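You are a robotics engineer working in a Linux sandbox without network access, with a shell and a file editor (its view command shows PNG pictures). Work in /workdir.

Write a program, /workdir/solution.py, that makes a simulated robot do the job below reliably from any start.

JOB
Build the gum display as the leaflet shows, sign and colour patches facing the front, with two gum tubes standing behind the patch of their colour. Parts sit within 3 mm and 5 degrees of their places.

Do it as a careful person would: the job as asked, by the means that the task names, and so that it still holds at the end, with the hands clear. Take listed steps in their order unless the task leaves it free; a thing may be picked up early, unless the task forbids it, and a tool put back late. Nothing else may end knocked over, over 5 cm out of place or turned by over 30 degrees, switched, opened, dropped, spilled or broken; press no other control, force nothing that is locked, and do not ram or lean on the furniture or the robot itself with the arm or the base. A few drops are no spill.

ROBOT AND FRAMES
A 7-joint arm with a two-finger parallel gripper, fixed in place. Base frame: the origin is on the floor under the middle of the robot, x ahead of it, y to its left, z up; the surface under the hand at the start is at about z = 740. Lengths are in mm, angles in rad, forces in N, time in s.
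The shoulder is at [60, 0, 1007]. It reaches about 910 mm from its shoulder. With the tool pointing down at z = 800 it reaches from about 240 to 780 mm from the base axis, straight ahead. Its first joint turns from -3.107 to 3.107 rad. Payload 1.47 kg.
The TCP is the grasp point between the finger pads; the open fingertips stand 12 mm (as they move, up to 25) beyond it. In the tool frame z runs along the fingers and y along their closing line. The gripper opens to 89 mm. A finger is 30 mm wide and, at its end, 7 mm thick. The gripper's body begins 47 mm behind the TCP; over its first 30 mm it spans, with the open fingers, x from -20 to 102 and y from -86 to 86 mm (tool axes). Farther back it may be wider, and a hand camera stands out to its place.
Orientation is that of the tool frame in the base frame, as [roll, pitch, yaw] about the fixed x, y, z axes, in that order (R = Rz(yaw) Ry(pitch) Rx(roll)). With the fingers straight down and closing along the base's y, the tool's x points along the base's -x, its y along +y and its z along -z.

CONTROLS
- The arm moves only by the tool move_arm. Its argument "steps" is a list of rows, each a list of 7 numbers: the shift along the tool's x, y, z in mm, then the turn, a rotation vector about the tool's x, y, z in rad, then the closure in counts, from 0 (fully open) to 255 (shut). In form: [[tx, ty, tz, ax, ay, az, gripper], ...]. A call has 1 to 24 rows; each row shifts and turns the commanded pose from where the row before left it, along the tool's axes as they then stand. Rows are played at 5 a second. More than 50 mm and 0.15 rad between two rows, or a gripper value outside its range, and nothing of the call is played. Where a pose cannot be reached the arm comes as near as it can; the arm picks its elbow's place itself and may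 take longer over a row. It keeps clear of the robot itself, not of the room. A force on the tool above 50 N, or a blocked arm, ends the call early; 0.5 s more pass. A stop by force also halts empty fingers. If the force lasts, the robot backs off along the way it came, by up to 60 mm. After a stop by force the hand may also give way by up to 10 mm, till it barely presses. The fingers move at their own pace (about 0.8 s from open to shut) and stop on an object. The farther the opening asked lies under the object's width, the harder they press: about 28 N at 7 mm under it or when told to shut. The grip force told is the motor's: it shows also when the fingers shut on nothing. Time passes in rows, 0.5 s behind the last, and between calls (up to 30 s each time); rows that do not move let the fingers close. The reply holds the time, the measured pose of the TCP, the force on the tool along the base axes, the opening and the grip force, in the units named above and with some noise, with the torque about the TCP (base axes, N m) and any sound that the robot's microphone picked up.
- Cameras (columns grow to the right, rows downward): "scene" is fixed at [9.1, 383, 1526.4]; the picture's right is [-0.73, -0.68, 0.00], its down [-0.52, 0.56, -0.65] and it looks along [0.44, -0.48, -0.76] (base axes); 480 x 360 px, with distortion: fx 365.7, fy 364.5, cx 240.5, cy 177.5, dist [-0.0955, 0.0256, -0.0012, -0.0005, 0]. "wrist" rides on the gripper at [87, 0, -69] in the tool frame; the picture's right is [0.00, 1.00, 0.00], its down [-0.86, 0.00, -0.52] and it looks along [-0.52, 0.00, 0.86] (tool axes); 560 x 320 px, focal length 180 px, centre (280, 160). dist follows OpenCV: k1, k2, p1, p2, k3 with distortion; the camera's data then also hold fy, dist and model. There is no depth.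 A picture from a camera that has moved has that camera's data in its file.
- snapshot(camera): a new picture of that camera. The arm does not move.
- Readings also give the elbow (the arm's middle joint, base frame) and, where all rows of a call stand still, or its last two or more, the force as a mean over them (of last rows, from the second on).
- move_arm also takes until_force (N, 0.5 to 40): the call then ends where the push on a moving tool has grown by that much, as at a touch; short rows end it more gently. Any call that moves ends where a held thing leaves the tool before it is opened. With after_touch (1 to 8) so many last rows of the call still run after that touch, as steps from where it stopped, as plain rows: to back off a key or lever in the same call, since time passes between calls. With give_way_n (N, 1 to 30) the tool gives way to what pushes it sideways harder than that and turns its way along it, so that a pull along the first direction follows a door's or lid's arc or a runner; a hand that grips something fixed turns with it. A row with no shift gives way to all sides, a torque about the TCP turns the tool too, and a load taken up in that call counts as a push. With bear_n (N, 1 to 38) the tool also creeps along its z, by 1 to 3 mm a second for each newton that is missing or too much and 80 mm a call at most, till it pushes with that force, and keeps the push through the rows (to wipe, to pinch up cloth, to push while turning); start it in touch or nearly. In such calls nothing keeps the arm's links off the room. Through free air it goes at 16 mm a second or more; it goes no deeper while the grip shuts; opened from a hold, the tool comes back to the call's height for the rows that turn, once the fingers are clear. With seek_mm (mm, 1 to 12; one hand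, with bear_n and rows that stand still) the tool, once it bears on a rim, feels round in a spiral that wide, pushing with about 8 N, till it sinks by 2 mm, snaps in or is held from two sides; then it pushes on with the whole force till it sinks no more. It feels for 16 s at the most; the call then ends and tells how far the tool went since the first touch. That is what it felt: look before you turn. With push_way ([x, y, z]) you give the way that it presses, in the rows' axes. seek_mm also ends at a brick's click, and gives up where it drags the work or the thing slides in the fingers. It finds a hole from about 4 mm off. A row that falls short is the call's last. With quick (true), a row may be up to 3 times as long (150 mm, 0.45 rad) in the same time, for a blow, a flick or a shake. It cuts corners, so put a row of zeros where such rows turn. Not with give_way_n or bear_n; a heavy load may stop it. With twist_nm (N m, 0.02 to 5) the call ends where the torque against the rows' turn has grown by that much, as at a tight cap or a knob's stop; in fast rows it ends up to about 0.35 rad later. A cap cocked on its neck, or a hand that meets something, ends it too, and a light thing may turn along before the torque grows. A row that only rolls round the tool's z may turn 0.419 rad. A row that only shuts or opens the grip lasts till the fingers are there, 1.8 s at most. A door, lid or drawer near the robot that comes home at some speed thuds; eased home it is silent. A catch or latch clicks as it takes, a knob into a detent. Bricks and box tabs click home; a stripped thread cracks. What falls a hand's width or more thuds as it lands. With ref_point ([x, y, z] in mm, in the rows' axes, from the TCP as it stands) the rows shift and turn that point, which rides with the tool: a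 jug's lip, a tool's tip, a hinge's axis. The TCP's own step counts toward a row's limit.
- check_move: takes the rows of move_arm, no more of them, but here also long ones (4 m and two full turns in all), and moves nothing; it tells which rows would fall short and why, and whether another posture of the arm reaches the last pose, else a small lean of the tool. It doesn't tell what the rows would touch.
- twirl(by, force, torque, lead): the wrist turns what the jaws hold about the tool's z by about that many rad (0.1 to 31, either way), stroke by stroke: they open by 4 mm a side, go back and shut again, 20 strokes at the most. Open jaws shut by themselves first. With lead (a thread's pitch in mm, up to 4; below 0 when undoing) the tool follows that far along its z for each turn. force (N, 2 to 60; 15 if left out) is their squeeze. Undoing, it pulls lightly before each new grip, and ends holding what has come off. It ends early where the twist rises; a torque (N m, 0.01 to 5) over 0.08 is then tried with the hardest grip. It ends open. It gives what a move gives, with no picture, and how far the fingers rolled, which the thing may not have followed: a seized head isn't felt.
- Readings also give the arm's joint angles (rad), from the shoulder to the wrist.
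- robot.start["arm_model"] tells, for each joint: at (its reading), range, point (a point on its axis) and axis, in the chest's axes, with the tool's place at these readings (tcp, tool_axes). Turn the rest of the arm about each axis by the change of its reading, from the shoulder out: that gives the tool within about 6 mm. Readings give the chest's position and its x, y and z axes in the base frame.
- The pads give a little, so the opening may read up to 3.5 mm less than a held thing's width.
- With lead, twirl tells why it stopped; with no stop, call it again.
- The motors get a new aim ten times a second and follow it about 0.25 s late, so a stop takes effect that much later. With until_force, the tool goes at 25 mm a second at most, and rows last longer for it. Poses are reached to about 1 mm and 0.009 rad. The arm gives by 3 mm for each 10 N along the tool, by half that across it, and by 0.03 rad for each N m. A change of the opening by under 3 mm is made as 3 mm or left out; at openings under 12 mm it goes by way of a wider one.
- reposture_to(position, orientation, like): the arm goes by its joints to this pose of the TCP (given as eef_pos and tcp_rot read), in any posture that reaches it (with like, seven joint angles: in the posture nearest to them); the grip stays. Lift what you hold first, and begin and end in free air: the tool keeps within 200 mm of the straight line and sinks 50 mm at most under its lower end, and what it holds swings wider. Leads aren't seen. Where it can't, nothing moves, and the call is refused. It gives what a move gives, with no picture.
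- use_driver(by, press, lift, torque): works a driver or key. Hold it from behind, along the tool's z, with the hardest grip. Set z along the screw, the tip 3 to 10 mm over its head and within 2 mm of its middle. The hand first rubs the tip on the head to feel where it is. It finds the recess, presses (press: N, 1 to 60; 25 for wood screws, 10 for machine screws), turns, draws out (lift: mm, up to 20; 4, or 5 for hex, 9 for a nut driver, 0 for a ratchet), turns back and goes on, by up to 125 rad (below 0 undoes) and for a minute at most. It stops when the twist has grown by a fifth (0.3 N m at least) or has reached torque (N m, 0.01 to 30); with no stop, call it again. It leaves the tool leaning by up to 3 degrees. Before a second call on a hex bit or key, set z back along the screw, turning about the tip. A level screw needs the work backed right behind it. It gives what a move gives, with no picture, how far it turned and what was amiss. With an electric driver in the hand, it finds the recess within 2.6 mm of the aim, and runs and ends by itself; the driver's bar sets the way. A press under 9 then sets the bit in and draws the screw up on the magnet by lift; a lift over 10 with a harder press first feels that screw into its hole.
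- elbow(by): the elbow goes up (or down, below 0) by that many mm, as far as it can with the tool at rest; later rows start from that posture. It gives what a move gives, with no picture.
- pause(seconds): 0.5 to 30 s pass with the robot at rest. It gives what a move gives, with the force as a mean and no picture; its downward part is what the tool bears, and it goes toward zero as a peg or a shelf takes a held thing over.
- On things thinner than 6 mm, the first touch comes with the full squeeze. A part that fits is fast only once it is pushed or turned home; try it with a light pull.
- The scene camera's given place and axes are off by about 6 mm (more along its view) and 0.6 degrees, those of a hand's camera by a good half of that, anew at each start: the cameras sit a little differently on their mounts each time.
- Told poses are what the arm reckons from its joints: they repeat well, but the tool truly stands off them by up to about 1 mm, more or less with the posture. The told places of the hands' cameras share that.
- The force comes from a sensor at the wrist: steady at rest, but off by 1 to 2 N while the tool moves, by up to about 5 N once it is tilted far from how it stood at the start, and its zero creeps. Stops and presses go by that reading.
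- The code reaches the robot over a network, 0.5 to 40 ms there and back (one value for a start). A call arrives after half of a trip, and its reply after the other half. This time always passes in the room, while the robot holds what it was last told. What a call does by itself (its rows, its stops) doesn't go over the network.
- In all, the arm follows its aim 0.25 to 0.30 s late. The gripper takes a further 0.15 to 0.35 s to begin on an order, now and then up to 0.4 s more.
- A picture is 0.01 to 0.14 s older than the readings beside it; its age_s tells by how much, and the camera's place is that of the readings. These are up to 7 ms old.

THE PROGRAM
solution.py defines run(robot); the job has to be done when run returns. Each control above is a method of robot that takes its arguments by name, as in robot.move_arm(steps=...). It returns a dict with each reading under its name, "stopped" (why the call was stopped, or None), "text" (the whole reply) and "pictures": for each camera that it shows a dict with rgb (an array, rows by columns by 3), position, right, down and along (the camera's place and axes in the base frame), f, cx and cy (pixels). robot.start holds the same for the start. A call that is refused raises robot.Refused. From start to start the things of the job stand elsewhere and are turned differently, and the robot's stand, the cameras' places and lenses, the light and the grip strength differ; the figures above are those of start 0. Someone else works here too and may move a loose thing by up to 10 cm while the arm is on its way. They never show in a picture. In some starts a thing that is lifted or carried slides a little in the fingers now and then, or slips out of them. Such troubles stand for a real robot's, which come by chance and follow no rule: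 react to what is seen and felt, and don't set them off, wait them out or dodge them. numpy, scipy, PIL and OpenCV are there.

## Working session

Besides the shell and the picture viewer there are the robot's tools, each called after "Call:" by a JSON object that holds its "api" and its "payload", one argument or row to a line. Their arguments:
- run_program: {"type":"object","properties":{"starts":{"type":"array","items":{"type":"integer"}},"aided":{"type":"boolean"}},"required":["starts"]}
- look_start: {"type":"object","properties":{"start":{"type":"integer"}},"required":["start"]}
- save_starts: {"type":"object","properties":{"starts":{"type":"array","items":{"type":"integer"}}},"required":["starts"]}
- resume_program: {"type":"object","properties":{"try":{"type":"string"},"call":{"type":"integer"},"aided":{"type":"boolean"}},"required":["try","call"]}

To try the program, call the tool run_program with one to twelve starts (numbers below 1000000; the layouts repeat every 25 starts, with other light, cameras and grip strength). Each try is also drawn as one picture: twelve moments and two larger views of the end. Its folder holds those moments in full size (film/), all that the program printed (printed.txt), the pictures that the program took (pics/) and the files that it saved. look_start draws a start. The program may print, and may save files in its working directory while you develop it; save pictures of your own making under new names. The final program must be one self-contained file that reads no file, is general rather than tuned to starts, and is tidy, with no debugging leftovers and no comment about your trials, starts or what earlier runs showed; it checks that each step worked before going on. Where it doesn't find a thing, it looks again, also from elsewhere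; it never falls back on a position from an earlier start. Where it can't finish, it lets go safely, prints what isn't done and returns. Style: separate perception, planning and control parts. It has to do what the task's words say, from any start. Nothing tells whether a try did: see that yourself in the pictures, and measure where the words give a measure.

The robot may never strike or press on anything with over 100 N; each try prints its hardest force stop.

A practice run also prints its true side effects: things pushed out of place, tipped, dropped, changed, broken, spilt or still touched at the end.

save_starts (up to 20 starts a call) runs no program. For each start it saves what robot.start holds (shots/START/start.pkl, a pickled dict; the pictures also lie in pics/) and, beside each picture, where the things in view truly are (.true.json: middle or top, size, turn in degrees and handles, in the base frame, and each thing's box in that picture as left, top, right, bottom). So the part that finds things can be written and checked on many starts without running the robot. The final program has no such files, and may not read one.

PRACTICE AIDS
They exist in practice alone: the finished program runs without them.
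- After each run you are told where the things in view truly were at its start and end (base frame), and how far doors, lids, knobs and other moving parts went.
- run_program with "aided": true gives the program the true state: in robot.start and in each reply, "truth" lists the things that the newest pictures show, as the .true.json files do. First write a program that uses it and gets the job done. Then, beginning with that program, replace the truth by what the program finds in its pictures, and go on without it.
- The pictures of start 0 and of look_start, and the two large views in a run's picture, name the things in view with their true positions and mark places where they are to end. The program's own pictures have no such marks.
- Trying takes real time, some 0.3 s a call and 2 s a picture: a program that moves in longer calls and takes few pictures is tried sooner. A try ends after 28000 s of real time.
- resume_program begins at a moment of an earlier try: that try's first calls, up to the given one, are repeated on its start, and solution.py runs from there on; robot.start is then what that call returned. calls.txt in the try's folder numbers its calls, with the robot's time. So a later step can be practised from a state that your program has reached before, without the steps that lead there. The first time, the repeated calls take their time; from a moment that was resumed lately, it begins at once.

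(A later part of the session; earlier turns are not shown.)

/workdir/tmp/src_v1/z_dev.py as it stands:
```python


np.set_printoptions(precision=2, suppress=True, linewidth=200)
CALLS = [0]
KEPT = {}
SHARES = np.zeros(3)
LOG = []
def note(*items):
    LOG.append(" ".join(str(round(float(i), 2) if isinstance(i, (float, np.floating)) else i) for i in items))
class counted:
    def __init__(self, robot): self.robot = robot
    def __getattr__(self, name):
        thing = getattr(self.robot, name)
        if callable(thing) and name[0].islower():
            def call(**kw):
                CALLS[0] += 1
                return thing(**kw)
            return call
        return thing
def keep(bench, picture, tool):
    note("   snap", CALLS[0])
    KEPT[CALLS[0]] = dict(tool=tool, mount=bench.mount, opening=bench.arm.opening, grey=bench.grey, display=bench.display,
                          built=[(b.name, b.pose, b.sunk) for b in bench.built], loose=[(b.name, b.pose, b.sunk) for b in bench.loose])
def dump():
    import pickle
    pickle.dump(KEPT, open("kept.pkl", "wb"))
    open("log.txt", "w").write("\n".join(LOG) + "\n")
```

```bash
cd /workdir && cat src/d_plan.py src/e_arm.py
```

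```text
# ======================================================================================
# Planning
# ======================================================================================

DOWN = np.diag([-1.0, 1.0, -1.0])


def tool_turn(yaw, lean=0.0):
    """The tool pointing down with its camera looking towards the yaw; a lean lifts the camera."""
    return turn(Z * yaw) @ turn(Y * lean) @ DOWN


def tool_yaw(tool):
    return np.arctan2(-tool[0, 1], tool[1, 1])


def azimuth(frame):
    return np.arctan2(frame[1, 3], frame[0, 3])


def wrist_angle(tool):
    """Roughly where the last joint stands with the tool at this pose."""
    return wrapped(np.pi + azimuth(tool) - tool_yaw(tool))


def between(start, end, shares):
    """Poses on the straight way between two, with the turn that keeps the wrist off its stop."""
    spin = wrapped(azimuth(end) - azimuth(start)) + wrist_angle(start) - wrist_angle(end)
    rest = Rotation.from_matrix(start[:3, :3].T @ turn(-Z * spin) @ end[:3, :3]).as_rotvec()
    return [pose(start[:3, 3] + share * (end[:3, 3] - start[:3, 3]),
                 turn(Z * spin * share) @ start[:3, :3] @ turn(rest * share)) for share in shares]


def way(start, end, stride, swing=0.14):
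    """Even steps from one pose to another, none longer than the stride or the swing."""
    first = offset(start, between(start, end, [0.01])[0]) * 100
    count = int(max(np.linalg.norm(first[:3]) / stride, 1.1 * np.linalg.norm(first[3:]) / swing)) + 1
    shares = np.arange(1, count + 1) / count
    if count > 2 and stride > 15:
        shares = np.r_[0.25 / count, 0.9 / count, (np.arange(1, count - 1) + 0.8) / count, 1 - 0.3 / count, 1]
    return between(start, end, shares)


def way_out(tool):
    """The most upward direction that runs between the fingers."""
    return unit(Z - tool[2, 1] * tool[:3, 1])


def clearance(mover, bodies, shifts=((0, 0, 0),)):
    """The least gap between a body and the others, when it is moved by each of the shifts."""
    back = inverse(mover.pose)
    cloud = np.vstack([carry(back @ body.pose, body.shape.skin) for body in bodies] + [np.full((1, 3), 999.0)])
    cloud = np.vstack([cloud - back[:3, :3] @ shift for shift in shifts])
    low, high = mover.shape.bounds
    cloud = cloud[((cloud > low - 15) & (cloud < high + 15)).all(axis=1)]
    return min(solid.distance(cloud).min(initial=15) for solid in mover.shape.solids)


def clear_of_bench(tool, opening, display):
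    """Whether the hand keeps off the mat, and off the leaflet that leans back behind the display."""
    x, _, z = carry(inverse(display), hand(tool, opening).corners).T + [[0], [0], [BASE_HEIGHT]]
    return z.min() > 0 and z.max() > 170 and (x < 145 + 0.5 * z).all()


def route(start, end, load, bodies, floor):
    """Up, across and down, high enough for the load (bodies in the tool's frame) to pass over all."""
    corners = np.vstack([body.corners for body in load])
    hang = max(-(corners @ tool[2, :3]).min() for tool in between(start, end, np.linspace(0, 1, 7)))
    span = end[:2, 3] - start[:2, 3]
    for body in bodies:
        points = carry(body.pose, body.shape.skin[::7]) - [*start[:2, 3], 0]
        share = np.clip(points[:, :2] @ span / (span @ span + 1), 0, 1)
        if (np.linalg.norm(points[:, :2] - share[:, None] * span, axis=1) < 130).any():
            floor = max(floor, body.corners[:, 2].max())
    rises = [floor + 35 + hang - tool[2, 3] for tool in (start, end)]
    return [shifted(tool, Z * rise) for tool, rise in zip((start, end), rises) if rise > 1] + [end]


@dataclass
class Step:
    """A part and its place in the display."""
    name: str
    place: tuple
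    entry: float           # over the place, where the part first meets its neighbours
    play: tuple = (0, 0)   # how far along x and y it may come to stand from the place
    sidestep: float = 0.0  # to the left of the place: where it is first set down, to leave a finger room

    @property
    def shape(self):
        return SHAPES[self.name]

    @property
    def goal(self):
        return pose(self.place)

    @property
    def mouth(self):
        return self.place + self.entry * Z

    @property
    def body(self):
        return Body(self.name, self.shape, self.goal, max(-self.place[2], 0) + 1)

    @property
    def free(self):
        return np.array(self.play) > 0

    @property
    def shortfall(self):
        """Within this height over its place there is nothing that the part could be caught on."""
        return 20.0 if self.free.all() else 6.0


def building_steps():
    sides = (-1, 1)
    return [*(Step("side panel", (0, side * SLOT_Y, -SLOT_DEPTH), SLOT_DEPTH) for side in sides),
            Step("step block", (WALL_PITCH / 2, 0, 0), 26),
            Step("tall wall", (WALL_PITCH, 0, 0), 81),
            Step("medium wall", (0, 0, 0), 66),
            Step("low wall", (-WALL_PITCH, 0, 0), 52),
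            *(Step("lane divider", (0, lane * LANE_PITCH, DIVIDER_LEVEL), 74 - DIVIDER_LEVEL) for lane in (1, 0, -1)),
            *(Step("sign post", (POST_X, side * POST_Y, -SOCKET_DEPTH), SOCKET_DEPTH) for side in sides),
            Step("header sign", (POST_X, 0, POST_HEIGHT - SOCKET_DEPTH - FORK_DEPTH), FORK_DEPTH, (0, 8))]


def stocking_steps(colours):
    """The back row, then the front row; colours are those of the patches from left to right."""
    return [Step(f"{colour} gum tube", (x, y, z), 80 - z, (3, 3), -2.5 * (y < LANES[0]))
            for x, z in ((WALL_PITCH / 2, STEP_HEIGHT), (-WALL_PITCH / 2, 0)) for colour, y in zip(colours, LANES)]


@dataclass
class Grip:
    """The ways to take a standing part from above, best first."""
    axis: int       # of the part, along which the fingers close
    spots: tuple    # along the top: on a lopsided part to its back, else towards the camera's side
    depths: tuple   # of the fingertips under the top
    leans: tuple = (0.0, 0.15, -0.15, 0.3, -0.3, 0.45)
    rolls: tuple = (0.0,)  # a roll tips the hand towards one finger
    berth: float = 5.0     # between each finger and the part on the way to it
    gap: float = 5.0       # the same when it is let go


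GRIPS = {
    "panel": Grip(1, (5, 24), (32, 26, 20)),
    "block": Grip(0, (0, 15, -15), (22, 16, 11), gap=4),
    "wall": Grip(0, (0, 24, -24), (30, 24, 18)),
    "divider": Grip(1, (24, -24), (26, 20, 15)),
    "post": Grip(1, (0,), (40, 30), gap=4),
    "sign": Grip(0, (45,), (34, 26, 20), gap=6),
    "tube": Grip(1, (0,), (20, 16, 13, 10), (0.2, 0.0, 0.35, 0.5), gap=1.8),
}
SLANTED = dict(leans=(0.0,), rolls=(0.2, -0.2, 0.3, -0.3, 0.4, -0.4))  # for a tight spot
SHALLOW = dict(depths=(7,), berth=2.0)  # only the thin fingertips go between neighbours
STAGE = pose((-25, 0, 0))  # a bare place on the base, before the walls go in


@dataclass
class Grasp:
    part: Body
    hold: np.ndarray  # the tool's pose in the part's frame
    width: float
    depth: float
    berth: float = 5.0
    gap: float = 5.0

    @property
    def tool(self):
        return self.part.pose @ self.hold

    @property
    def opening(self):
        return self.width + 2 * self.berth

    @property
    def release(self):
        return self.width + 2 * self.gap


def top_grasps(part, grip):
    """The grip's ways to take the part, each with a cost."""
    width = part.shape.size[grip.axis]
    for picks in product(*map(enumerate, (grip.spots, grip.depths, grip.leans, grip.rolls, (0, np.pi)))):
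        ranks, (along, depth, lean, roll, side) = zip(*picks)
        yaw = side + np.pi / 2 * (1 + grip.axis)
        spot = along * (X if part.shape.period > np.pi else tool_turn(yaw)[:, 0])
        spot[2] = part.shape.top(spot[None])[0] - depth
        hold = pose(spot, tool_turn(yaw, lean) @ turn(X * roll)) @ pose(-Z * fingertip(width))
        yield np.dot(ranks, (1.5, 1.2, 1, 0.5, 0.1)), Grasp(part, hold, width, depth, grip.berth, grip.gap)


def spun(grasp):
    """The grasp itself or, on a round part, the same grasp from all sides, each with a cost."""
    part = grasp.part
    if part.shape.period:
        return [(0, grasp)]
    easiest = azimuth(part.pose) + np.pi - tool_yaw(grasp.tool)
    return [(0.3 * abs(spin), replace(grasp, part=part.at(part.pose @ upright((0, 0, 0), easiest + spin))))
            for spin in np.linspace(-2, 2, 9)]


def hand_room(tool, opening, bodies):
    """The room round the hand on its way down to the pose; none if the wrist can't turn so."""
    if abs(wrist_angle(tool)) > 2.5:
        return 0.0
    return clearance(hand(tool, opening), bodies, np.outer((0, 12, 30, 55, 85), way_out(tool)))


def crowding(room):
    return 0.7 * max(6 - room, 0)


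def nearby(bodies, point, distance=260):
    return [body for body in bodies if np.linalg.norm(body.position[:2] - point[:2]) < distance]


def in_sight(tool, mount, bodies):
    """Whether the hand camera sees the place between the fingers."""
    eye, middle = (tool @ mount)[:3, 3], tool[None, :3, 3]
    return not any(body.shape.hull.blocks(carry(inverse(body.pose), eye), carry(inverse(body.pose), middle), 2)[0]
                   for body in bodies)


def roomy_grasps(part, grip, goal, others, mount):
    """The grasps that leave the hand room where the part stands and at its goal, best first."""
    here, there = nearby(others, part.position), nearby(others, goal[:3, 3])
    options = []
    for cost, plain in top_grasps(part, grip):
        tool = goal @ plain.hold
        room = hand_room(tool, plain.release, there)
        if room < 1 or not in_sight(tool, mount, there) or clearance(hand(plain.tool, plain.opening), [part]) < 1.5:
            continue
        for spin_cost, grasp in spun(plain):
            other_room = hand_room(grasp.tool, grasp.opening, here)
            if other_room > 1:
                options.append((cost + spin_cost + crowding(room) + crowding(other_room), grasp))
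                grasp.rooms = np.array([room, other_room])  #DEV
    return [grasp for _, grasp in sorted(options, key=lambda option: option[0])]


def side_grasp(part, spot, axes):
    """The deepest grasp through the spot that stays above the part's lowest point, with its area of contact."""
    hull = part.shape.hull
    depth = min(8 - hull.span(spot[None], axes[:, 2])[0][0], 30)
    tip = pose(spot + axes[:, 2] * (depth + hull.span(spot[None], axes[:, 2])[0][0]), axes)
    lowest = carry(part.pose @ tip, [(-15, 0, 0), (15, 0, 0)])[:, 2].min()
    excess = max(part.corners[:, 2].min() + 0.7 - lowest, 0) / -(part.pose @ tip)[2, 2]
    tip = tip @ pose(-Z * excess)
    pad = carry(tip, [(x, 0, -z) for x in range(-15, 16) for z in range(36)])
    enter, leave = hull.span(pad, axes[:, 1])
    met = leave - enter > 2
    if met.sum() < 15 or leave[met].max() - enter[met].min() > FULL_OPENING - 8:
        return None, 0
    near, far = enter[met].min(), leave[met].max()
    hold = tip @ pose((0, (near + far) / 2, -fingertip(far - near)))
    return Grasp(part, hold, far - near, depth + 10, berth=min(5, (FULL_OPENING - far + near) / 2)), met.sum()


def side_grasps(part):
    """Ways to take a part that lies anyhow, across either of its short sides, each with a cost."""
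    shape = part.shape
    first, second, length = np.eye(3)[np.argsort(shape.size)]
    for (closing, third), share, angle, side in product(((first, second), (second, first)), np.linspace(-1, 1, 5),
                                                        np.arange(24) * np.pi / 12, (-1, 1)):
        inward = np.cos(angle) * third + np.sin(angle) * length
        if part.pose[2, :3] @ inward < -0.55 and (shape.period or closing[1]):
            along = share * (shape.size @ length / 2 - 20)
            axes = np.c_[np.cross(side * closing, inward), side * closing, inward]
            grasp, area = side_grasp(part, shape.middle + along * length, axes)
            if grasp:
                yield slant(grasp.tool) + (40 + 2 * abs(along)) / area, grasp


def slant(tool):
    return np.arccos(np.clip(-tool[2, 2], -1, 1)) ** 2


def turning_goals(part, homes):
    """Where to put a fallen part, each with a cost: upright in a home or, as a half-way stop, on its side there."""
    spins = np.arange(0, 2 * np.pi, np.pi if part.shape.period else np.pi / 4)
    pivot = np.eye(3)[GRIPS[part.kind].axis]
    for home, spin, quarter in product(homes, spins, (0, 1, -1)):
        body = part.at(home.pose @ upright((0, 0, 0), spin) @ part.shape.turned(pivot * quarter * np.pi / 2))
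        if not quarter or abs(body.pose[2, :3] @ part.pose[2, :3]) < 0.7:
            rise = home.position[2] - body.corners[:, 2].min()
            yield 50 * abs(quarter) + np.linalg.norm(home.position - part.position) / 300, shifted(body.pose, Z * rise)


def turning_moves(part, homes, others, display):
    """Pairs of a grasp and a goal that bring a fallen part nearer to standing, best first."""
    goals = [(cost, goal) for cost, goal in turning_goals(part, homes)]
    options = []
    for cost, grasp in side_grasps(part):
        if not clear_of_bench(grasp.tool, grasp.opening, display) or clearance(hand(grasp.tool, grasp.opening), [part]) < 2:
            continue
        room = hand_room(grasp.tool, grasp.opening, nearby(others, part.position))
        if room > 0.3:
            options += [(cost + 0.3 * crowding(room) + goal_cost + slant(goal @ grasp.hold), grasp, goal)
                        for goal_cost, goal in goals if (goal @ grasp.hold)[2, 2] < 0.05]
    for _, grasp, goal in sorted(options, key=lambda option: option[0]):
        tool = goal @ grasp.hold
        if clear_of_bench(tool, grasp.release, display) and hand_room(tool, grasp.release, nearby(others, goal[:3, 3], 350)) > 5:
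            yield grasp, goal


# ======================================================================================
# Control
# ======================================================================================

SHUT = 255
PARKING_LEVEL = 1080.0
PLAIN_POSTURE = (-0.3, 0.0, 2.0, 0.0, 1.4, 0.0)  # of all joints but the first


def closure_for(opening):
    return float(np.interp(opening, (0, 11.9, 22.7, 36.7, 54, 72.1, FULL_OPENING), (SHUT, 220, 190, 150, 100, 50, 0)))


def nearest_on(path, tool):
    """The pose on the path that the tool has got to; the tool's own if it has left the path."""
    poses = [nudged(before, share * offset(before, after))
             for before, after in zip(path, path[1:]) for share in np.linspace(0, 1, 11)]
    misses = [np.linalg.norm(offset(tool, other) * np.repeat([1, 100], 3)) for other in poses]
    return poses[np.argmin(misses)] if min(misses) < 2.5 else tool


class Arm:
    """Moves the tool along paths of poses and keeps track of what it was told."""

    def __init__(self, robot):
        self.robot = robot
        self.reading = robot.start
        self.aim = self.tool
        self.closure = closure_for(self.opening)
        self.grip_width = 0.0  # of what the fingers hold

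    @property
    def tool(self):
        return pose(self.reading["eef_pos"], Rotation.from_euler("xyz", self.reading["tcp_rot"]).as_matrix())

    @property
    def opening(self):
        return self.reading["gripper_width"]

    def rows(self, path):
        """Rows for the path, rounded as the robot takes them, and the poses that they lead through."""
        rows, poses = [], [self.aim]
        for target in path:
            twist = offset(poses[-1], target)
            twist = np.r_[twist[:3].round(1), twist[3:].round(3)]
            rows.append([*map(float, twist), self.closure])
            poses.append(nudged(poses[-1], twist))
        return rows, poses

    def play(self, path, **options):
        """Follows the path; False if it was stopped on the way."""
        for first in range(0, len(path), 24):
            rows, poses = self.rows(path[first:first + 24])
            self.reading = self.robot.move_arm(steps=rows, **options)
            stopped = self.reading["stopped"]
            log_reading(self)  #DEV
            self.aim = nearest_on(poses, self.tool) if stopped else poses[-1]
            if self.opening < 0.5 * self.grip_width:
                self.grip_width = 0.0
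                raise Dropped("it slipped out of the fingers")
            if stopped:
                return False
        return True

    def reaches(self, *poses):
        """Whether the tool can go to these poses, one after another."""
        path = []
        for before, after in zip((self.aim,) + poses, poses):
            path += between(before, after, (1 / 3, 2 / 3, 1))
        text = self.robot.check_move(steps=self.rows(path)[0])["text"]
        if "every row is in reach" not in text: note("check:", text[:300])  #DEV
        return "every row is in reach" in text

    def unwind(self):
        """Goes high over the bench and takes a plain posture there, with all joints far from their ends."""
        self.move(shifted(self.aim, Z * max(PARKING_LEVEL - self.aim[2, 3], 0)))
        angle = azimuth(self.aim)
        rotation = Rotation.from_matrix(tool_turn(angle + np.pi)).as_euler("xyz")
        self.reading = self.robot.reposture_to(position=[*map(float, turn(Z * angle) @ (420, 0, PARKING_LEVEL))],
                                               orientation=[*map(float, rotation)], like=[float(angle), *PLAIN_POSTURE])
        note("unwound", self.reading["joint angles"], self.reading["stopped"])  #DEV
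        self.aim = self.tool

    def path(self, poses, stride):
        return [stop for before, after in zip((self.aim,) + poses, poses) for stop in way(before, after, stride)]

    def move(self, *poses, stride=42.0):
        """Goes through free air by way of the poses and comes to rest at the last."""
        if not self.play(self.path(poses, stride) + [poses[-1]] * 2):
            self.rest(4)
            raise Setback("the arm was stopped on its way")
        error = offset(self.tool, poses[-1])
        if np.linalg.norm(error[:3]) > 1.3 or np.abs(error[3:]).max() > 0.009:
            note("move error", error * [1, 1, 1, 1e3, 1e3, 1e3])  #DEV
            self.aim = self.tool
            self.play(self.path(poses[-1:], stride) + [poses[-1]] * 2)

    def feel(self, *poses, stride=2.0, force=4.0):
        """Goes slowly by way of the poses till the tool touches something; False if it did."""
        return self.play(self.path(poses, stride), until_force=force)

    def shift(self, shift, stride=2.0, force=4.0):
        """Feels its way straight along the shift."""
        return self.feel(shifted(self.aim, shift), stride=stride, force=force)

    def seek(self):
        """Pushes down on what the tool rests on and feels round for a way in."""
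        self.play([self.aim] * 2, bear_n=8, seek_mm=4, push_way=[*map(float, -self.aim[2, :3])])
        self.aim = self.tool

    def rest(self, rows=2):
        self.play([self.aim] * rows)

    def open_to(self, opening):
        self.closure, self.grip_width = closure_for(opening), 0.0
        self.rest(3)
        note("   opened", opening, self.opening, np.array(self.reading["joint angles"]))  #DEV

    def grip(self, width):
        """Shuts the fingers; False if they did not stop on something of that width."""
        self.closure = SHUT
        self.rest(3)
        note("   closed", self.opening, self.reading["finger_force"], self.reading["force"])  #DEV
        if abs(self.opening - width) > 0.15 * width + 1:
            return False
        self.grip_width = width
        return True

    def line_up(self, goal, points):
        """Brings points that ride with the tool as near to their level place as the motors' steps allow."""
        best, least = None, np.inf
        for _ in range(4):
            tool = self.tool
            misses = (carry(goal, points) - carry(tool, points))[:, :2]
            worst = np.linalg.norm(misses, axis=1).max()
            if worst < least:
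                best, least = self.aim, worst
            if least < 0.5:
                return
            spin = turn(Z * 0.7 * wrapped(tool_yaw(goal) - tool_yaw(tool)))
            self.play([pose(self.aim[:3, 3] + [*0.7 * misses.mean(axis=0), 0], spin @ self.aim[:3, :3])] * 3)
        note("   line up", least)  #DEV
        self.play([best] * 3)
```

```bash
cd /workdir && cat src/f_job.py
```

```text
# ======================================================================================
# The job
# ======================================================================================

MAT_LEVEL = 747.0
KIT = [step.name for step in sorted(building_steps() + stocking_steps(FLAVOURS),
                                    key=lambda step: -SHAPES[step.name].bounds[1][2])]
HALF_TURN = upright((0, 0, 0), np.pi)


class Bench:
    """What is known of the bench, and the looking by which it is kept up to date."""

    def __init__(self, robot, arm):
        self.robot, self.arm = robot, arm
        self.mount = inverse(arm.tool) @ told_place(robot.start["pictures"]["wrist"])
        self.grey = None
        self.display = None
        self.built = [Body("base", BASE, pose(), -5)]  # in the display's frame
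        self.loose, self.racks = [], []
        self.held = None  # the part in the fingers, in the tool's frame

    @property
    def mat(self):
        return self.display[2, 3] - BASE_HEIGHT

    def assembly(self):
        return [] if self.display is None else moved(self.built, pose(), self.display)

    def things(self, but=None):
        return [body for body in self.assembly() + self.loose if body is not but]

    def obstacles(self, but=None):
        return self.things(but) + self.racks

    def snap(self):
        picture = self.robot.snapshot(camera="wrist")["pictures"]["wrist"]
        keep(self)  #DEV
        tool = self.arm.tool
        return View(picture, tool @ self.mount, hand(tool, self.arm.opening), self.grey)

    def way_to(self, start, end, held):
        load = [hand(pose(), FULL_OPENING)] + [held] * bool(held)
        return route(start, end, load, self.things(), MAT_LEVEL + 85)

    def travel(self, end):
        self.arm.move(*self.way_to(self.arm.aim, end, self.held))

    def look(self, target, distance, stances):
        """A view of the target from the first stance (yaw and lean) that the arm can take, or None."""
        for yaw, lean in stances:
            camera = tool_turn(yaw, lean) @ self.mount[:3, :3]
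            tool = pose(target - distance * camera[:, 2], camera) @ inverse(self.mount)
            if hand_room(tool, self.arm.opening, self.obstacles()) > 12:
                if self.arm.reaches(*self.way_to(self.arm.aim, tool, self.held)):
                    self.travel(tool)
                    return self.snap()
        return None

    def look_down(self, target, distance):
        yaw = np.arctan2(target[1], target[0]) if self.display is None else heading(self.display)
        return self.look(target, distance, [(yaw + np.pi + spin, lean) for spin in (0, 1.2, -1.2) for lean in (0.4, 0.15)])

    def spot_base(self, target):
        """The rough pose of the base, but for a half turn, if it lies near the target."""
        view = self.look_down(target, 410)
        guesses = Chart([view], target, 300, cell=3).candidates(BASE, target[2], 3) if view else []
        fits = [locate([view], self.built[0].at(guess), [], 12, 4) for guess in guesses]
        note("base", [(round(float(f.support), 2), f.count) for f in fits])  #DEV
        return max(fits, key=lambda result: result.count, default=None)

    def find_display(self):
        """Looks where the scene camera sees a likely base, then all over the bench."""
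        level = MAT_LEVEL + BASE_HEIGHT
        picture = self.robot.snapshot(camera="scene")["pictures"]["scene"]
        chart = Chart([View(picture, told_place(picture))], 350 * X, 600, cell=5)
        targets = [guess[:3, 3] for guess in chart.candidates(BASE, level, 1)]
        targets += [turn(Z * angle) @ (520, 0, level) for angle in (0, 0.6, -0.6, 1.2, -1.2, 1.8, -1.8)]
        for target in targets:
            best = self.spot_base(target)
            if best and best.support > 0.6 and best.count > 80 and self.measure_display(best.pose):
                return
        raise Trouble("the display's base was not found")

    def find_display_again(self):
        """Looks for the display from above when it is not where it was."""
        former, best = self.display, self.spot_base(self.display[:3, 3])
        view = self.snap()
        for guess in [former] + ([best.pose, best.pose @ pose(21 * X) @ HALF_TURN] if best else []):
            self.display = upright((*guess[:2, 3], former[2, 3]), heading(guess))
            if abs(wrapped(heading(guess) - heading(former))) < 1.5 and self.track(view, np.zeros(3)):
                return
        self.display = former
        raise Trouble("the display was not found again")

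    def measure_display(self, rough):
        """Looks at the base from all sides, which also tells how the camera sits on the hand."""
        sightings, views = [], []
        for yaw, lean in ((np.pi, 0.4), (np.pi / 2, 0.4), (np.pi / 2, 0), (np.pi, 0), (-np.pi / 2, 0), (-np.pi / 2, 0.4)):
            view = self.look(carry(rough, 10 * X), 275 - 70 * lean, [(heading(rough) + yaw, lean)])
            if not view:
                continue
            if not sightings:
                turns = [locate([view], self.built[0].at(guess), [], 9, 4) for guess in (rough, rough @ pose(21 * X) @ HALF_TURN)]
                note("turns", [(round(float(f.support), 2), f.count) for f in turns])  #DEV
                rough = max(turns, key=lambda result: result.count).pose
            near = locate([view], self.built[0].at(rough), [], 9, 4).pose
            seen = fit([view], [self.built[0].at(near)], [], near, np.repeat([10, 0.03], 3))
            if seen.support > 0.6:
                sightings.append((view.hand.pose, seen))
                views.append(view)
        if len(sightings) < 4:
            return False
        self.grey = mat_colour(views, rough)
        self.mount, self.display = calibrate(sightings, self.mount, rough)
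        note("display", self.display[:3, 3], np.degrees(heading(self.display)), "grey", self.grey)  #DEV
        return True

    def survey(self, spots, distance):
        """Looks down at the spots and adds the parts of the kit that aren't known yet."""
        views = [view for spot in spots if (view := self.look_down(spot, distance))]
        middle = np.mean(spots, axis=0)
        chart = Chart(views, middle, np.abs(spots - middle).max() + 140)
        for name in self.missing() if views else ():
            part = chart.find(name, self.mat, self.things())
            if part:
                if part.shape.period < 4 and part.pose[:3, 0] @ self.display[:3, 0] < 0:
                    part.pose = part.pose @ HALF_TURN
                note("found", name, offset(self.display, part.pose) * [1, 1, 1, 57.3, 57.3, 57.3])  #DEV
                self.loose.append(part)
                self.racks += [rack_under(part)] * (part.sunk > 2)

    def missing(self):
        names = list(KIT)
        for body in self.built[1:] + self.loose:
            names.remove(body.name)
        return names

    def survey_bench(self, stagger=0.0):
        """Surveys the bench in lines across the display; a stagger puts them between the first ones."""
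        columns = np.arange(-270 - 90 * stagger, 361 + 90 * stagger - 90, 180)
        lines = [[(x + 65 * stagger, y, 30) for y in columns[::(-1) ** row]] for row, x in enumerate((20, -110, -240))]
        self.survey(carry(self.display, np.vstack(lines)), 265 - 35 * stagger)

    def find(self, name, point):
        """The loose part of that name nearest to the point; looks again if none is known."""
        for stagger in (1, 0, None):
            parts = [body for body in self.loose if body.name == name]
            if parts:
                return min(parts, key=lambda body: np.linalg.norm(body.position - point))
            if stagger is not None:
                self.survey_bench(stagger)
        raise Trouble(f"no {name} was found")

    def look_at_front(self, frame, point, distance):
        stances = [(heading(frame) + spin, lean) for lean in (0, -0.25) for spin in (0.7, -0.7, 0, 1.0, -1.0)]
        return self.look(carry(frame, point), distance, stances)

    def read_front(self, part, height, read):
        """Looks at the part's faces in turn till one can be read, and takes that one as its front."""
        for distance in (210, 210, 260, 260):
            view = self.look_at_front(part.pose, height * Z, distance)
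            if view and (reading := read(view, part, self.things(part))):
                return reading
            part.pose = part.pose @ HALF_TURN
        raise Trouble(f"the front of the {part.name} could not be made out")

    def search_round(self, point):
        self.survey(np.array([*point[:2], self.mat + 50]) + extruded(circle(75, 4), 2, 0), 250)

    def sight(self, view, body):
        """The fit of an upright body that should stand where it was last seen."""
        span = np.abs(body.shape.bounds[1][:2]).max()
        spread = (1.5, 1.5, 0.1, 0.002, 0.002, min(1.5 / span, 0.03) if body.shape.period else 1e-4)
        result = fit([view], [body], self.things(body), body.pose, spread, reaches=(4, 2.5, 1.5))
        note("   see", body.name, offset(body.pose, result.pose) * [1, 1, 1, 1e3, 1e3, 1e3], result.support, result.count, result.expected, SHARES)  #DEV
        return result

    def confirm(self, part):
        """Checks that the part and its free-standing neighbours are where they were; finds them again if not."""
        view = self.snap()
        seen = self.sight(view, part)
        gone = [part] * (seen.support < 0.55)
        for body in nearby(self.loose, part.position, 190):
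            if body is not part and body.sunk < 2:
                result = self.sight(view, body)
                gone += [body] * (result.expected > 25 and result.support < 0.3)
        part.pose = seen.pose
        for body in gone:
            note("gone", body.name, body.position)  #DEV
            self.loose.remove(body)
            self.search_round(body.position)
        return not gone

    def track(self, view, point, extra=()):
        """Sets the display's pose by this view, most exactly at the given point of it; False if it isn't seen."""
        bodies = self.assembly()
        scenery = [*self.loose, *extra, *moved([self.held] * bool(self.held), pose(), view.hand.pose)]
        shifts, yaws = np.linspace(-10, 10, 17), np.linspace(-0.04, 0.04, 9)
        starts = self.display, search([view], bodies, scenery, self.display, {0: shifts, 1: shifts, 5: yaws}, 20)
        spread = (4, 4, 2, 0.005, 0.005, 0.015)
        result = max((fit([view], bodies, scenery, self.display, spread, start, (3, 2, 1.2)) for start in starts),
                     key=lambda result: result.count)
        seen, known = carry(result.pose, point), carry(self.display, point)
        seen += (seen - view.eye) * (known - seen)[2] / (seen - view.eye)[2]
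        note("   display", (seen - known) @ self.display[:3, :3], wrapped(heading(result.pose) - heading(self.display)) * 1e3, result.support, result.count)  #DEV
        if result.support > 0.5:
            self.display = upright(seen, heading(result.pose)) @ pose(-point)
        return result.support > 0.5

    def sight_held(self, view, held, slack):
        """A part that was gripped on level ground as this view shows it, in the tool's frame."""
        tool = view.hand.pose
        body = held.at(tool @ held.pose)
        frame = upright(body.position, tool_yaw(tool))
        length = np.abs(body.shape.hull.corners @ (frame[:3, 0] @ body.pose[:3, :3])).max()
        start = search([view], [body], self.things(), frame, {0: np.linspace(-slack, slack, 21)}, 2 * slack + 2)
        result = fit([view], [body], self.things(), frame, (slack, 1, 0.1, 0.004, 0.06 / length, 0.006),
                     start if slack > 2 else None, reaches=(4, 2.5, 1.5, 1.2)[slack > 2:])
        note("   held", offset(frame, result.pose) * [1, 1, 1, 1e3, 1e3, 1e3], result.support, result.count)  #DEV
        return moved([body], frame, inverse(tool) @ result.pose)[0]

    def sight_placed(self, view, step):
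        """Whether a part that was let go shows at its goal, and how far beside it."""
        self.track(view, step.mouth, [step.body.at(self.display @ step.goal)])
        body = step.body.at(self.display @ step.goal)
        spread = (*np.maximum(step.play, 0.5), 0.5, 0.005, 0.005, 0.005 * bool(step.shape.period) + 1e-4)
        result = fit([view], [body], self.things(), body.pose, spread, reaches=(4, 2.5, 1.5))
        note("   placed", offset(body.pose, result.pose) * [1, 1, 1, 1e3, 1e3, 1e3], result.support, result.count, SHARES)  #DEV
        return result.support > 0.5, offset(body.pose, result.pose)[:2] * step.free


class Job:
    """Takes the leaflet's steps in their order."""

    def __init__(self, robot):
        self.arm = Arm(robot)
        self.bench = Bench(robot, self.arm)
        self.colours = None
        self.grasp = None       # the latest one, with the part where it was taken from
        self.grip_view = None   # of the held part as it was gripped

    def run(self):
        self.bench.find_display()
        self.bench.survey_bench()
        for step in building_steps():
            self.take_step(step)
        for step in stocking_steps(self.colours):
            self.take_step(step)

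    def take_step(self, step):
        note("=====", step.name, np.array(step.place), "call", CALLS[0])  #DEV
        bench = self.bench
        for _ in range(8):
            try:
                if not bench.held:
                    part = bench.find(step.name, carry(bench.display, step.place))
                    if step.name == "low wall":
                        self.colours = bench.read_front(part, PATCH_HEIGHT, read_patches)
                    if step.name == "header sign":
                        bench.read_front(part, 45, shows_print)
                    self.pick(part, step)
                self.check(step, self.insert(step))
                bench.built.append(step.body)
                return
            except Dropped as setback:
                print(f"{step.name}: {setback}")
                self.recover()
            except Setback as setback:
                print(f"{step.name}: {setback}; trying again")
        raise Trouble(f"the {step.name} could not be put in place")

    def recover(self):
        self.bench.held = None
        note("DROPPED at", self.arm.tool[:3, 3], "from", self.grasp.part.position)  #DEV
        spot = self.arm.tool[:3, 3]
        self.arm.open_to(FULL_OPENING)
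        self.arm.shift(30 * Z, 10)
        self.bench.snap()
        self.bench.search_round(spot)

    def plan(self, part, goal, entry, rolls=(0.0,)):
        """The best grasp with which the arm reaches the part and its goal, or None."""
        bench = self.bench
        for grasp in roomy_grasps(part, goal, bench.obstacles(part), bench.mount, rolls)[:25]:
            seat, held = goal @ grasp.hold, part.at(inverse(grasp.hold))
            carrying = bench.way_to(grasp.tool, shifted(seat, Z * (entry + 30)), held)
            if self.arm.reaches(shifted(grasp.tool, 55 * Z), grasp.tool, *carrying, seat):
                note("grasp", grasp.hold[:3, 3], np.degrees([tool_yaw(grasp.hold), np.arccos(-grasp.hold[2, 2])]), grasp.rooms)  #DEV
                return grasp
        return None

    def let_go(self, opening):
        """Opens the fingers and takes the hand up."""
        self.arm.open_to(opening)
        self.bench.held = None
        self.arm.shift(Z * (self.grasp.depth + 2), 5, force=10)
        self.arm.move(shifted(self.arm.aim, Z * (50 - self.grasp.depth)))

    def give_up_grasp(self, reason):
        self.let_go(self.grasp.opening)
        self.bench.search_round(self.grasp.part.position)
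        raise Setback(reason)

    def close_on(self, part, grasp):
        """Takes a last look at the part, goes down to it and grips it."""
        arm, bench = self.arm, self.bench
        arm.closure = closure_for(grasp.opening)
        bench.travel(shifted(grasp.tool, 55 * Z))
        part.pose = grasp.part.pose
        if not bench.confirm(part):
            raise Setback("things have been moved")
        bench.loose.remove(part)
        self.grasp = grasp = replace(grasp, part=part)
        arm.feel(shifted(grasp.tool, 44 * Z), grasp.tool, stride=4, force=6)
        arm.rest()
        note("   at grasp", offset(grasp.tool, arm.tool) * [1, 1, 1, 1e3, 1e3, 1e3])  #DEV
        if arm.tool[2, 3] > grasp.tool[2, 3] + 4:
            self.give_up_grasp("the fingers met something on their way down")
        if not arm.grip(grasp.width):
            self.give_up_grasp("the fingers did not close on it")
        bench.held = part.at(inverse(grasp.hold))

    def set_aside(self, part):
        """Takes a part out of a tight spot by a slanted grip, and sets it down where the hand has room."""
        arm, bench = self.arm, self.bench
        stage = bench.display @ STAGE
        grasp = part.name == "step block" and self.plan(part, stage, 85, rolls=(0.2, -0.2, 0.3, -0.3, 0.4, -0.4))
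        if not grasp:
            raise Trouble(f"the hand has no room to take the {part.name}")
        self.close_on(part, grasp)
        arm.shift(12 * Z, 4, force=15)
        if self.bring(stage, 14):
            arm.shift(-18 * Z)
        note("   staged", arm.tool[2, 3] - (stage @ grasp.hold)[2, 3])  #DEV
        self.let_go(grasp.opening)
        seen = locate([bench.snap()], part.at(stage), bench.things(), 10)
        note("   staged at", offset(stage, seen.pose), seen.support)  #DEV
        bench.loose.append(part.at(seen.pose))

    def pick(self, part, step):
        arm, bench = self.arm, self.bench
        grasp = self.plan(part, bench.display @ step.goal @ pose(Y * step.sidestep), step.entry)
        if not grasp:
            self.set_aside(part)
            raise Setback("it had to be set aside first")
        self.close_on(part, grasp)
        self.sight_grip(part.pose, part.sunk + 2)
        if not arm.shift(Z * (part.sunk + 10), 4, force=15):
            arm.feel(self.grasp.tool)
            self.give_up_grasp("it did not come free")

    def sight_grip(self, ground, sunk, slack=1.0):
        """Sees how the fingers hold a part that stands at about the given pose."""
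        slip = offset(ground @ self.grasp.hold, self.arm.tool) * (1, 0, 1, 0, 1, 0)
        note("   A")  #DEV
        self.grip_view = self.bench.snap()
        held = self.grasp.part.at(inverse(nudged(self.grasp.hold, slip)), sunk)
        self.bench.held = self.bench.sight_held(self.grip_view, held, slack)

    def bring(self, goal, height):
        """Carries the held part to a height over its goal; False if it touched something on its way down."""
        tool = shifted(goal @ inverse(self.bench.held.pose), height * Z)
        self.bench.travel(shifted(tool, 22 * Z))
        clear = self.arm.feel(tool, stride=4)
        self.arm.rest()
        return clear

    def regrip(self):
        """Stands the held part on level ground, where it settles between loosened fingers, and grips it anew."""
        arm, bench, grasp = self.arm, self.bench, self.grasp
        ground = resting_place(grasp, bench.things())
        note("REGRIP")  #DEV
        if self.bring(ground, 14) and arm.shift(-18 * Z):
            raise Trouble(f"the {grasp.part.name} found no ground to stand on")
        note("   touched", arm.tool[2, 3] - (ground @ grasp.hold)[2, 3])  #DEV
        if grasp.part.name == "sign post":
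            self.sight_grip(ground, -1, 3)
        for _ in range(3 * (grasp.part.name != "sign post")):
            arm.open_to(grasp.width + 5)
            arm.feel(ground @ grasp.hold)
            if not arm.grip(grasp.width):
                raise Dropped("it left the fingers as it was gripped anew")
            self.sight_grip(ground, -1, 10)
            ground = arm.tool @ bench.held.pose
            if np.linalg.norm(offset(ground @ grasp.hold, arm.tool)[:3]) < 2:
                break
        arm.shift(10 * Z, 4, force=15)

    def insert(self, step):
        """Puts the held part in its place and lets go; gives how far short of the place the hand stopped."""
        arm, bench = self.arm, self.bench
        for attempt in range(5):
            clear = self.bring(bench.display @ step.goal, step.entry + 8)
            view, hover = bench.snap(), arm.aim
            if not bench.track(view, step.mouth):
                bench.find_display_again()
                continue
            steady = clear and not has_slid(self.grip_view, view, bench.held)
            if steady or attempt > 1 or step.free.all():
                held = bench.sight_held(view, replace(bench.held, sunk=-1), 0.2) if steady else bench.held
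                gap = self.lower(held, bench.display @ step.goal, step)
                if gap < step.shortfall:
                    self.let_go(self.grasp.width + 2 * self.grasp.gap)
                    return gap
                arm.shift(Z * (hover[2, 3] - arm.aim[2, 3]), 3, force=15)
            self.regrip()
        raise Trouble(f"the {step.name} does not go in")

    def lower(self, held, goal, step):
        """Lowers the held part to its goal, seeking the way in where it is caught; gives the height left."""
        arm, seat = self.arm, goal @ inverse(held.pose)
        above = shifted(seat, Z * (step.entry + 4))
        if arm.feel(above):
            arm.rest()
            arm.line_up(above, carry(held.pose, 0.9 * np.array(held.shape.bounds) * (1, 1, 0)))
            bottom = shifted(arm.aim, Z * (seat[2, 3] - arm.tool[2, 3]))
            aside = goal[:3, 1] * step.sidestep
            stops = [28 * Z, 20 * Z + aside, 2 * Z + aside, Z] if step.sidestep else []
            arm.feel(*(shifted(bottom, stop) for stop in stops + [-6 * Z]), force=8)
        before, gap = np.inf, arm.tool[2, 3] - seat[2, 3]
        note("   gap", gap, arm.reading["force"], offset(seat, arm.tool) * [1, 1, 1, 1e3, 1e3, 1e3])  #DEV
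        while step.shortfall < gap < before - 1.5 and not step.free.all():
            arm.seek()
            before, gap = gap, arm.tool[2, 3] - seat[2, 3]
            note("   SEEK gap", gap, arm.reading["force"], offset(seat, arm.tool) * [1, 1, 1, 1e3, 1e3, 1e3])  #DEV
            if np.linalg.norm((arm.tool - seat)[:2, 3]) > 4.5:
                break
        miss = (arm.tool - seat)[:3, 3] @ goal[:3, :2] * step.free
        if gap < step.shortfall and np.linalg.norm(miss) > 1.5:
            self.shift_seated(-goal[:3, :2] @ miss)
        return gap

    def shift_seated(self, shift):
        """Moves a held part that is down in its place a little to the side."""
        note("   SHIFT", shift)  #DEV
        lifted = shifted(self.arm.aim, 3 * Z)
        self.arm.feel(lifted, shifted(lifted, shift), stride=1.5, force=15)
        self.arm.shift(-6 * Z, 1, force=8)

    def check(self, step, gap):
        """Makes sure that a part that was let go sits in its place, by sight and, in doubt, by touch."""
        bench = self.bench
        for _ in range(3):
            view = step.name == "header sign" and bench.look_at_front(bench.display, step.mouth, 260)
            seen, miss = bench.sight_placed(view or bench.snap(), step)
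            if (gap > 2.5 or not seen) and not self.press_home(step):
                raise Trouble(f"the {step.name} does not sit in its place")
            if not seen or np.linalg.norm(miss) < 2.2 or not self.set_right(step, miss):
                return
            gap = 0

    def press_home(self, step):
        """Presses on the part's top with shut fingers; False if the top isn't where it belongs."""
        arm, bench = self.arm, self.bench
        body = step.body.at(bench.display @ step.goal)
        above = shifted(body.pose @ self.grasp.hold, Z * (self.grasp.depth + 20))
        arm.closure = SHUT
        bench.travel(above)
        touched = not arm.shift(-28 * Z, force=8)
        room = clearance(hand(arm.tool, 0), [body])
        note("   PRESS", touched, room)  #DEV
        arm.move(shifted(above, 20 * Z))
        return touched and abs(room) < 4

    def set_right(self, step, miss):
        """Moves a part that stands beside its place by that miss; False if the hand has no room for it."""
        arm, bench, grasp = self.arm, self.bench, self.grasp
        seat = bench.display @ step.goal @ grasp.hold
        tool, opening = shifted(seat, bench.display[:3, :2] @ miss), grasp.width + 2 * grasp.gap
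        note("   SET RIGHT", miss, hand_room(tool, opening, bench.things()))  #DEV
        if hand_room(tool, opening, bench.things()) < 0.5:
            return False
        arm.closure = closure_for(opening)
        bench.travel(shifted(tool, Z * (grasp.depth + 10)))
        if arm.feel(tool) and arm.grip(grasp.width):
            self.shift_seated((seat - tool)[:3, 3])
        self.let_go(opening)
        return True

    def stand_down(self):
        """Puts back what the fingers still hold and takes the hand clear."""
        if self.bench.held:
            part = self.grasp.part
            self.bring(part.pose, RACK_DEPTH + 8)
            self.lower(self.bench.held, part.pose, Step(part.name, (0, 0, 0), RACK_DEPTH))
            self.let_go(self.grasp.opening)
        self.arm.shift(100 * Z, 20, force=10)


def run(robot):
    robot = counted(robot)  #DEV
    job = Job(robot)
    try:
        job.run()
    except Trouble as trouble:
        print("Not finished:", trouble)
    finally:  #DEV
        dump()  #DEV
    job.stand_down()
    dump()  #DEV
```

```bash
cd /workdir && cat src/z_dev.py; cat rs.py; cat kv.py dv.py t_p.py t_f.py sub.py
```

```text
np.set_printoptions(precision=2, suppress=True, linewidth=200)
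CALLS = [0]
KEPT = {}
SHARES = np.zeros(3)
LOG = []
TRUTH = [None]
def note(*items):
    LOG.append(" ".join(str(round(float(i), 2) if isinstance(i, (float, np.floating)) else i) for i in items))
class counted:
    def __init__(self, robot): self.robot = robot
    def __getattr__(self, name):
        thing = getattr(self.robot, name)
        if callable(thing) and name[0].islower():
            def call(**kw):
                CALLS[0] += 1
                reply = thing(**kw)
                if name == "snapshot": TRUTH[0] = reply.get("truth")
                return reply
            return call
        return thing
def log_reading(arm):
    r = arm.reading
    if any(w in r["text"].lower() for w in ("heard", "thud", "sound", "click")): note("SOUND", CALLS[0], r["text"][-300:].replace("\n", " | "))
    if r["stopped"]:
        why = r["stopped"].replace("the force on the tool changed by as much as was asked", "touch").split("; the commanded")[0]
        note("   stopped:", CALLS[0], why[:160], arm.tool[:3, 3], r["force"], arm.opening)
def keep(bench):
    note("   snap", CALLS[0])
    KEPT[CALLS[0]] = dict(tool=bench.arm.tool, mount=bench.mount, opening=bench.arm.opening, grey=bench.grey, display=bench.display, truth=TRUTH[0],
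                          built=[(b.name, b.pose, b.sunk) for b in bench.built], loose=[(b.name, b.pose, b.sunk) for b in bench.loose])
def dump():
    import pickle
    pickle.dump(KEPT, open("kept.pkl", "wb"))
    open("log.txt", "w").write("\n".join(LOG) + "\n")
import sys,re,glob
for r in sys.argv[1:]:
    L=open(r+'/log.txt').read().split('\n'); print('##',r, open(r+'/printed.txt').read().strip().replace('\n',' | ')[:600])
    out=[]
    num=lambda l:[float(x) for x in re.findall(r'-?\d+\.?\d*(?:e-?\d+)?',l)]
    for l in L:
        s=l.strip()
        if s.startswith('====='): out.append('\n '+s[6:s.index('[')].replace(' gum tube','').replace('lane ','').replace('side ','').strip()+'@'+s.split()[-1])
        elif not out: continue
        elif s.startswith('slide') and num(s)[0]>.35: out.append('SLID%.2f'%num(s)[0])
        elif s.startswith('gap'): out.append('g%.1f'%num(s)[0])
        elif s.startswith('SEEK'): q=num(s); out.append('SEEK%.1f(%.1f,%.1f)'%(q[0],q[4],q[5]))
        elif s.startswith('placed'): q=num(s); out.append('p(%.1f,%.1f)%.2f'%(q[0],q[1],q[6]))
        elif s.startswith('display') and (num(s)[4]<.7 or max(map(abs,num(s)[:2]))>2): q=num(s); out.append('D(%.1f,%.1f,%.0f)%.2f'%(q[0],q[1],q[3],q[4]))
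        elif s.startswith(('REGRIP','PRESS','SET RIGHT','touched','DROPPED','gone','SOUND')): out.append(s[:70])
    print(' '.join(out).replace('\n ',' |'))
from dv import *
def kept(run):
    return pickle.load(open(run+'/kept.pkl','rb'))
def state(run,n,K=None):
    K=K or kept(run); k=K[n]
    files=sorted(glob.glob(run+'/pics/*_wrist.png'),key=lambda f:int(f.split('/')[-1].split('_')[0]))[1:]
    pic=loadpic(files[sorted(K).index(n)][:-4])
    v=View(pic,k['tool']@k['mount'],hand(k['tool'],k['opening']),k['grey'])
    sh=lambda n: BASE if n=='base' else SHAPES[n]
    built=[Body(a,sh(a),k['display']@p,s) for a,p,s in k['built']] if k['display'] is not None else []
    loose=[Body(a,sh(a),p,s) for a,p,s in k['loose']]
    return v,built,loose,k
import json,glob,pickle,time
from full import *
np.set_printoptions(precision=2,suppress=True,linewidth=170)
def loadpic(path):
    c=json.load(open(path+'.json')); c['rgb']=cv2.imread(path+'.png')[:,:,::-1].copy(); return c
def draw(view,bodies,scenery=[],s=2,reach=1.5,flip=True):
    im=cv2.resize(np.uint8(255*(view.rgb[:,:,::-1]/255)**.8),None,fx=s,fy=s,interpolation=cv2.INTER_CUBIC)
    for t in trace_all([view],bodies,scenery,reach):
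        m,ok=t.peaks(reach)
        for p,a,o,c in zip(t.places,m,ok,t.crowded):
            col=(255,0,255) if c else (0,255,0) if o and abs(a)<.7 else (0,255,255) if o else (255,255,0)
            cv2.circle(im,tuple(np.int32(((p+.5)*s-.5)*16)),12,col,-1,cv2.LINE_AA,4)
    return im[::-1,::-1].copy() if flip else im
def grid(ims,cols,out='tmp/a.png'):
    ims=list(ims)
    while len(ims)%cols: ims.append(ims[0]*0)
    cv2.imwrite(out,np.vstack([np.hstack(ims[i:i+cols]) for i in range(0,len(ims),cols)]))
def load_survey(d):
    L,display,mount,S=pickle.load(open(d+'/survey.pkl','rb'))
    V=[View(dict(rgb=rgb,f=f,cx=280,cy=160),pl,hand(t,88.8)) for rgb,f,pl,t in L]
    ring=carry(display,[(x,y,-20) for x in (-95,-85,110,120) for y in range(-100,101,10)])
    g=np.median(np.vstack([pixels(v.rgb,p[i]) for v in V[:6] for p,i in [v.project(ring)] if i.any()]),axis=0)
    for v in V: v.grey=g
    return V,display,mount,g
import sys
from kv import *
run=sys.argv[1]; K=kept(run)
ims=[]
for n in sys.argv[2:]:
    v,b,l,k=state(run,int(n),K)
    im=cv2.resize(np.uint8(255*(v.rgb[:,:,::-1]/255)**.8),None,fx=1.4,fy=1.4,interpolation=cv2.INTER_CUBIC)[::-1,::-1].copy()
    cv2.putText(im,n,(10,440),0,.8,(0,255,255),2); ims.append(im)
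grid(ims,2)
from kv import *
import sys
def final(r):
    K=kept(r); T={}
    last=sorted(K)[-1]; D=K[last]['display']; inv=inverse(D)
    steps=building_steps()+stocking_steps(FLAVOURS)
    got={}
    for n in sorted(K)[-6:]:
        for x in K[n]['truth'] or []:
            for i,s in enumerate(steps):
                g=np.array(s.place)+np.mean(s.shape.bounds,0)
                e=carry(inv,x['centre'])-g
                if x['name']==s.name and np.linalg.norm(e)<15: got[i]=(e,x['tilt'])
    ref=np.mean([got[i][0] for i in got if i<9],0)
    print(r[5:],'ref',ref,' '.join('%s(%.1f,%.1f,%.1f)%s'%(steps[i].name.split()[-1][:3],*(got[i][0]-ref),'t%d'%got[i][1] if got[i][1] else '') for i in sorted(got) if i>=11 or np.abs(got[i][0]-ref).max()>1.2))
for r in sys.argv[1:]: final(r)
def sub(path,pairs):
    s=open(path).read()
    for a,b in pairs:
        assert s.count(a)==1,(path,a,s.count(a))
        s=s.replace(a,b)
    open(path,'w').write(s)
def between(path,start,end,new):
    s=open(path).read()
    assert s.count(start)==1,(start,s.count(start))
    i=s.index(start); j=s.index(end,i+1) if end else len(s)
    open(path,'w').write(s[:i]+new+s[j:])
```

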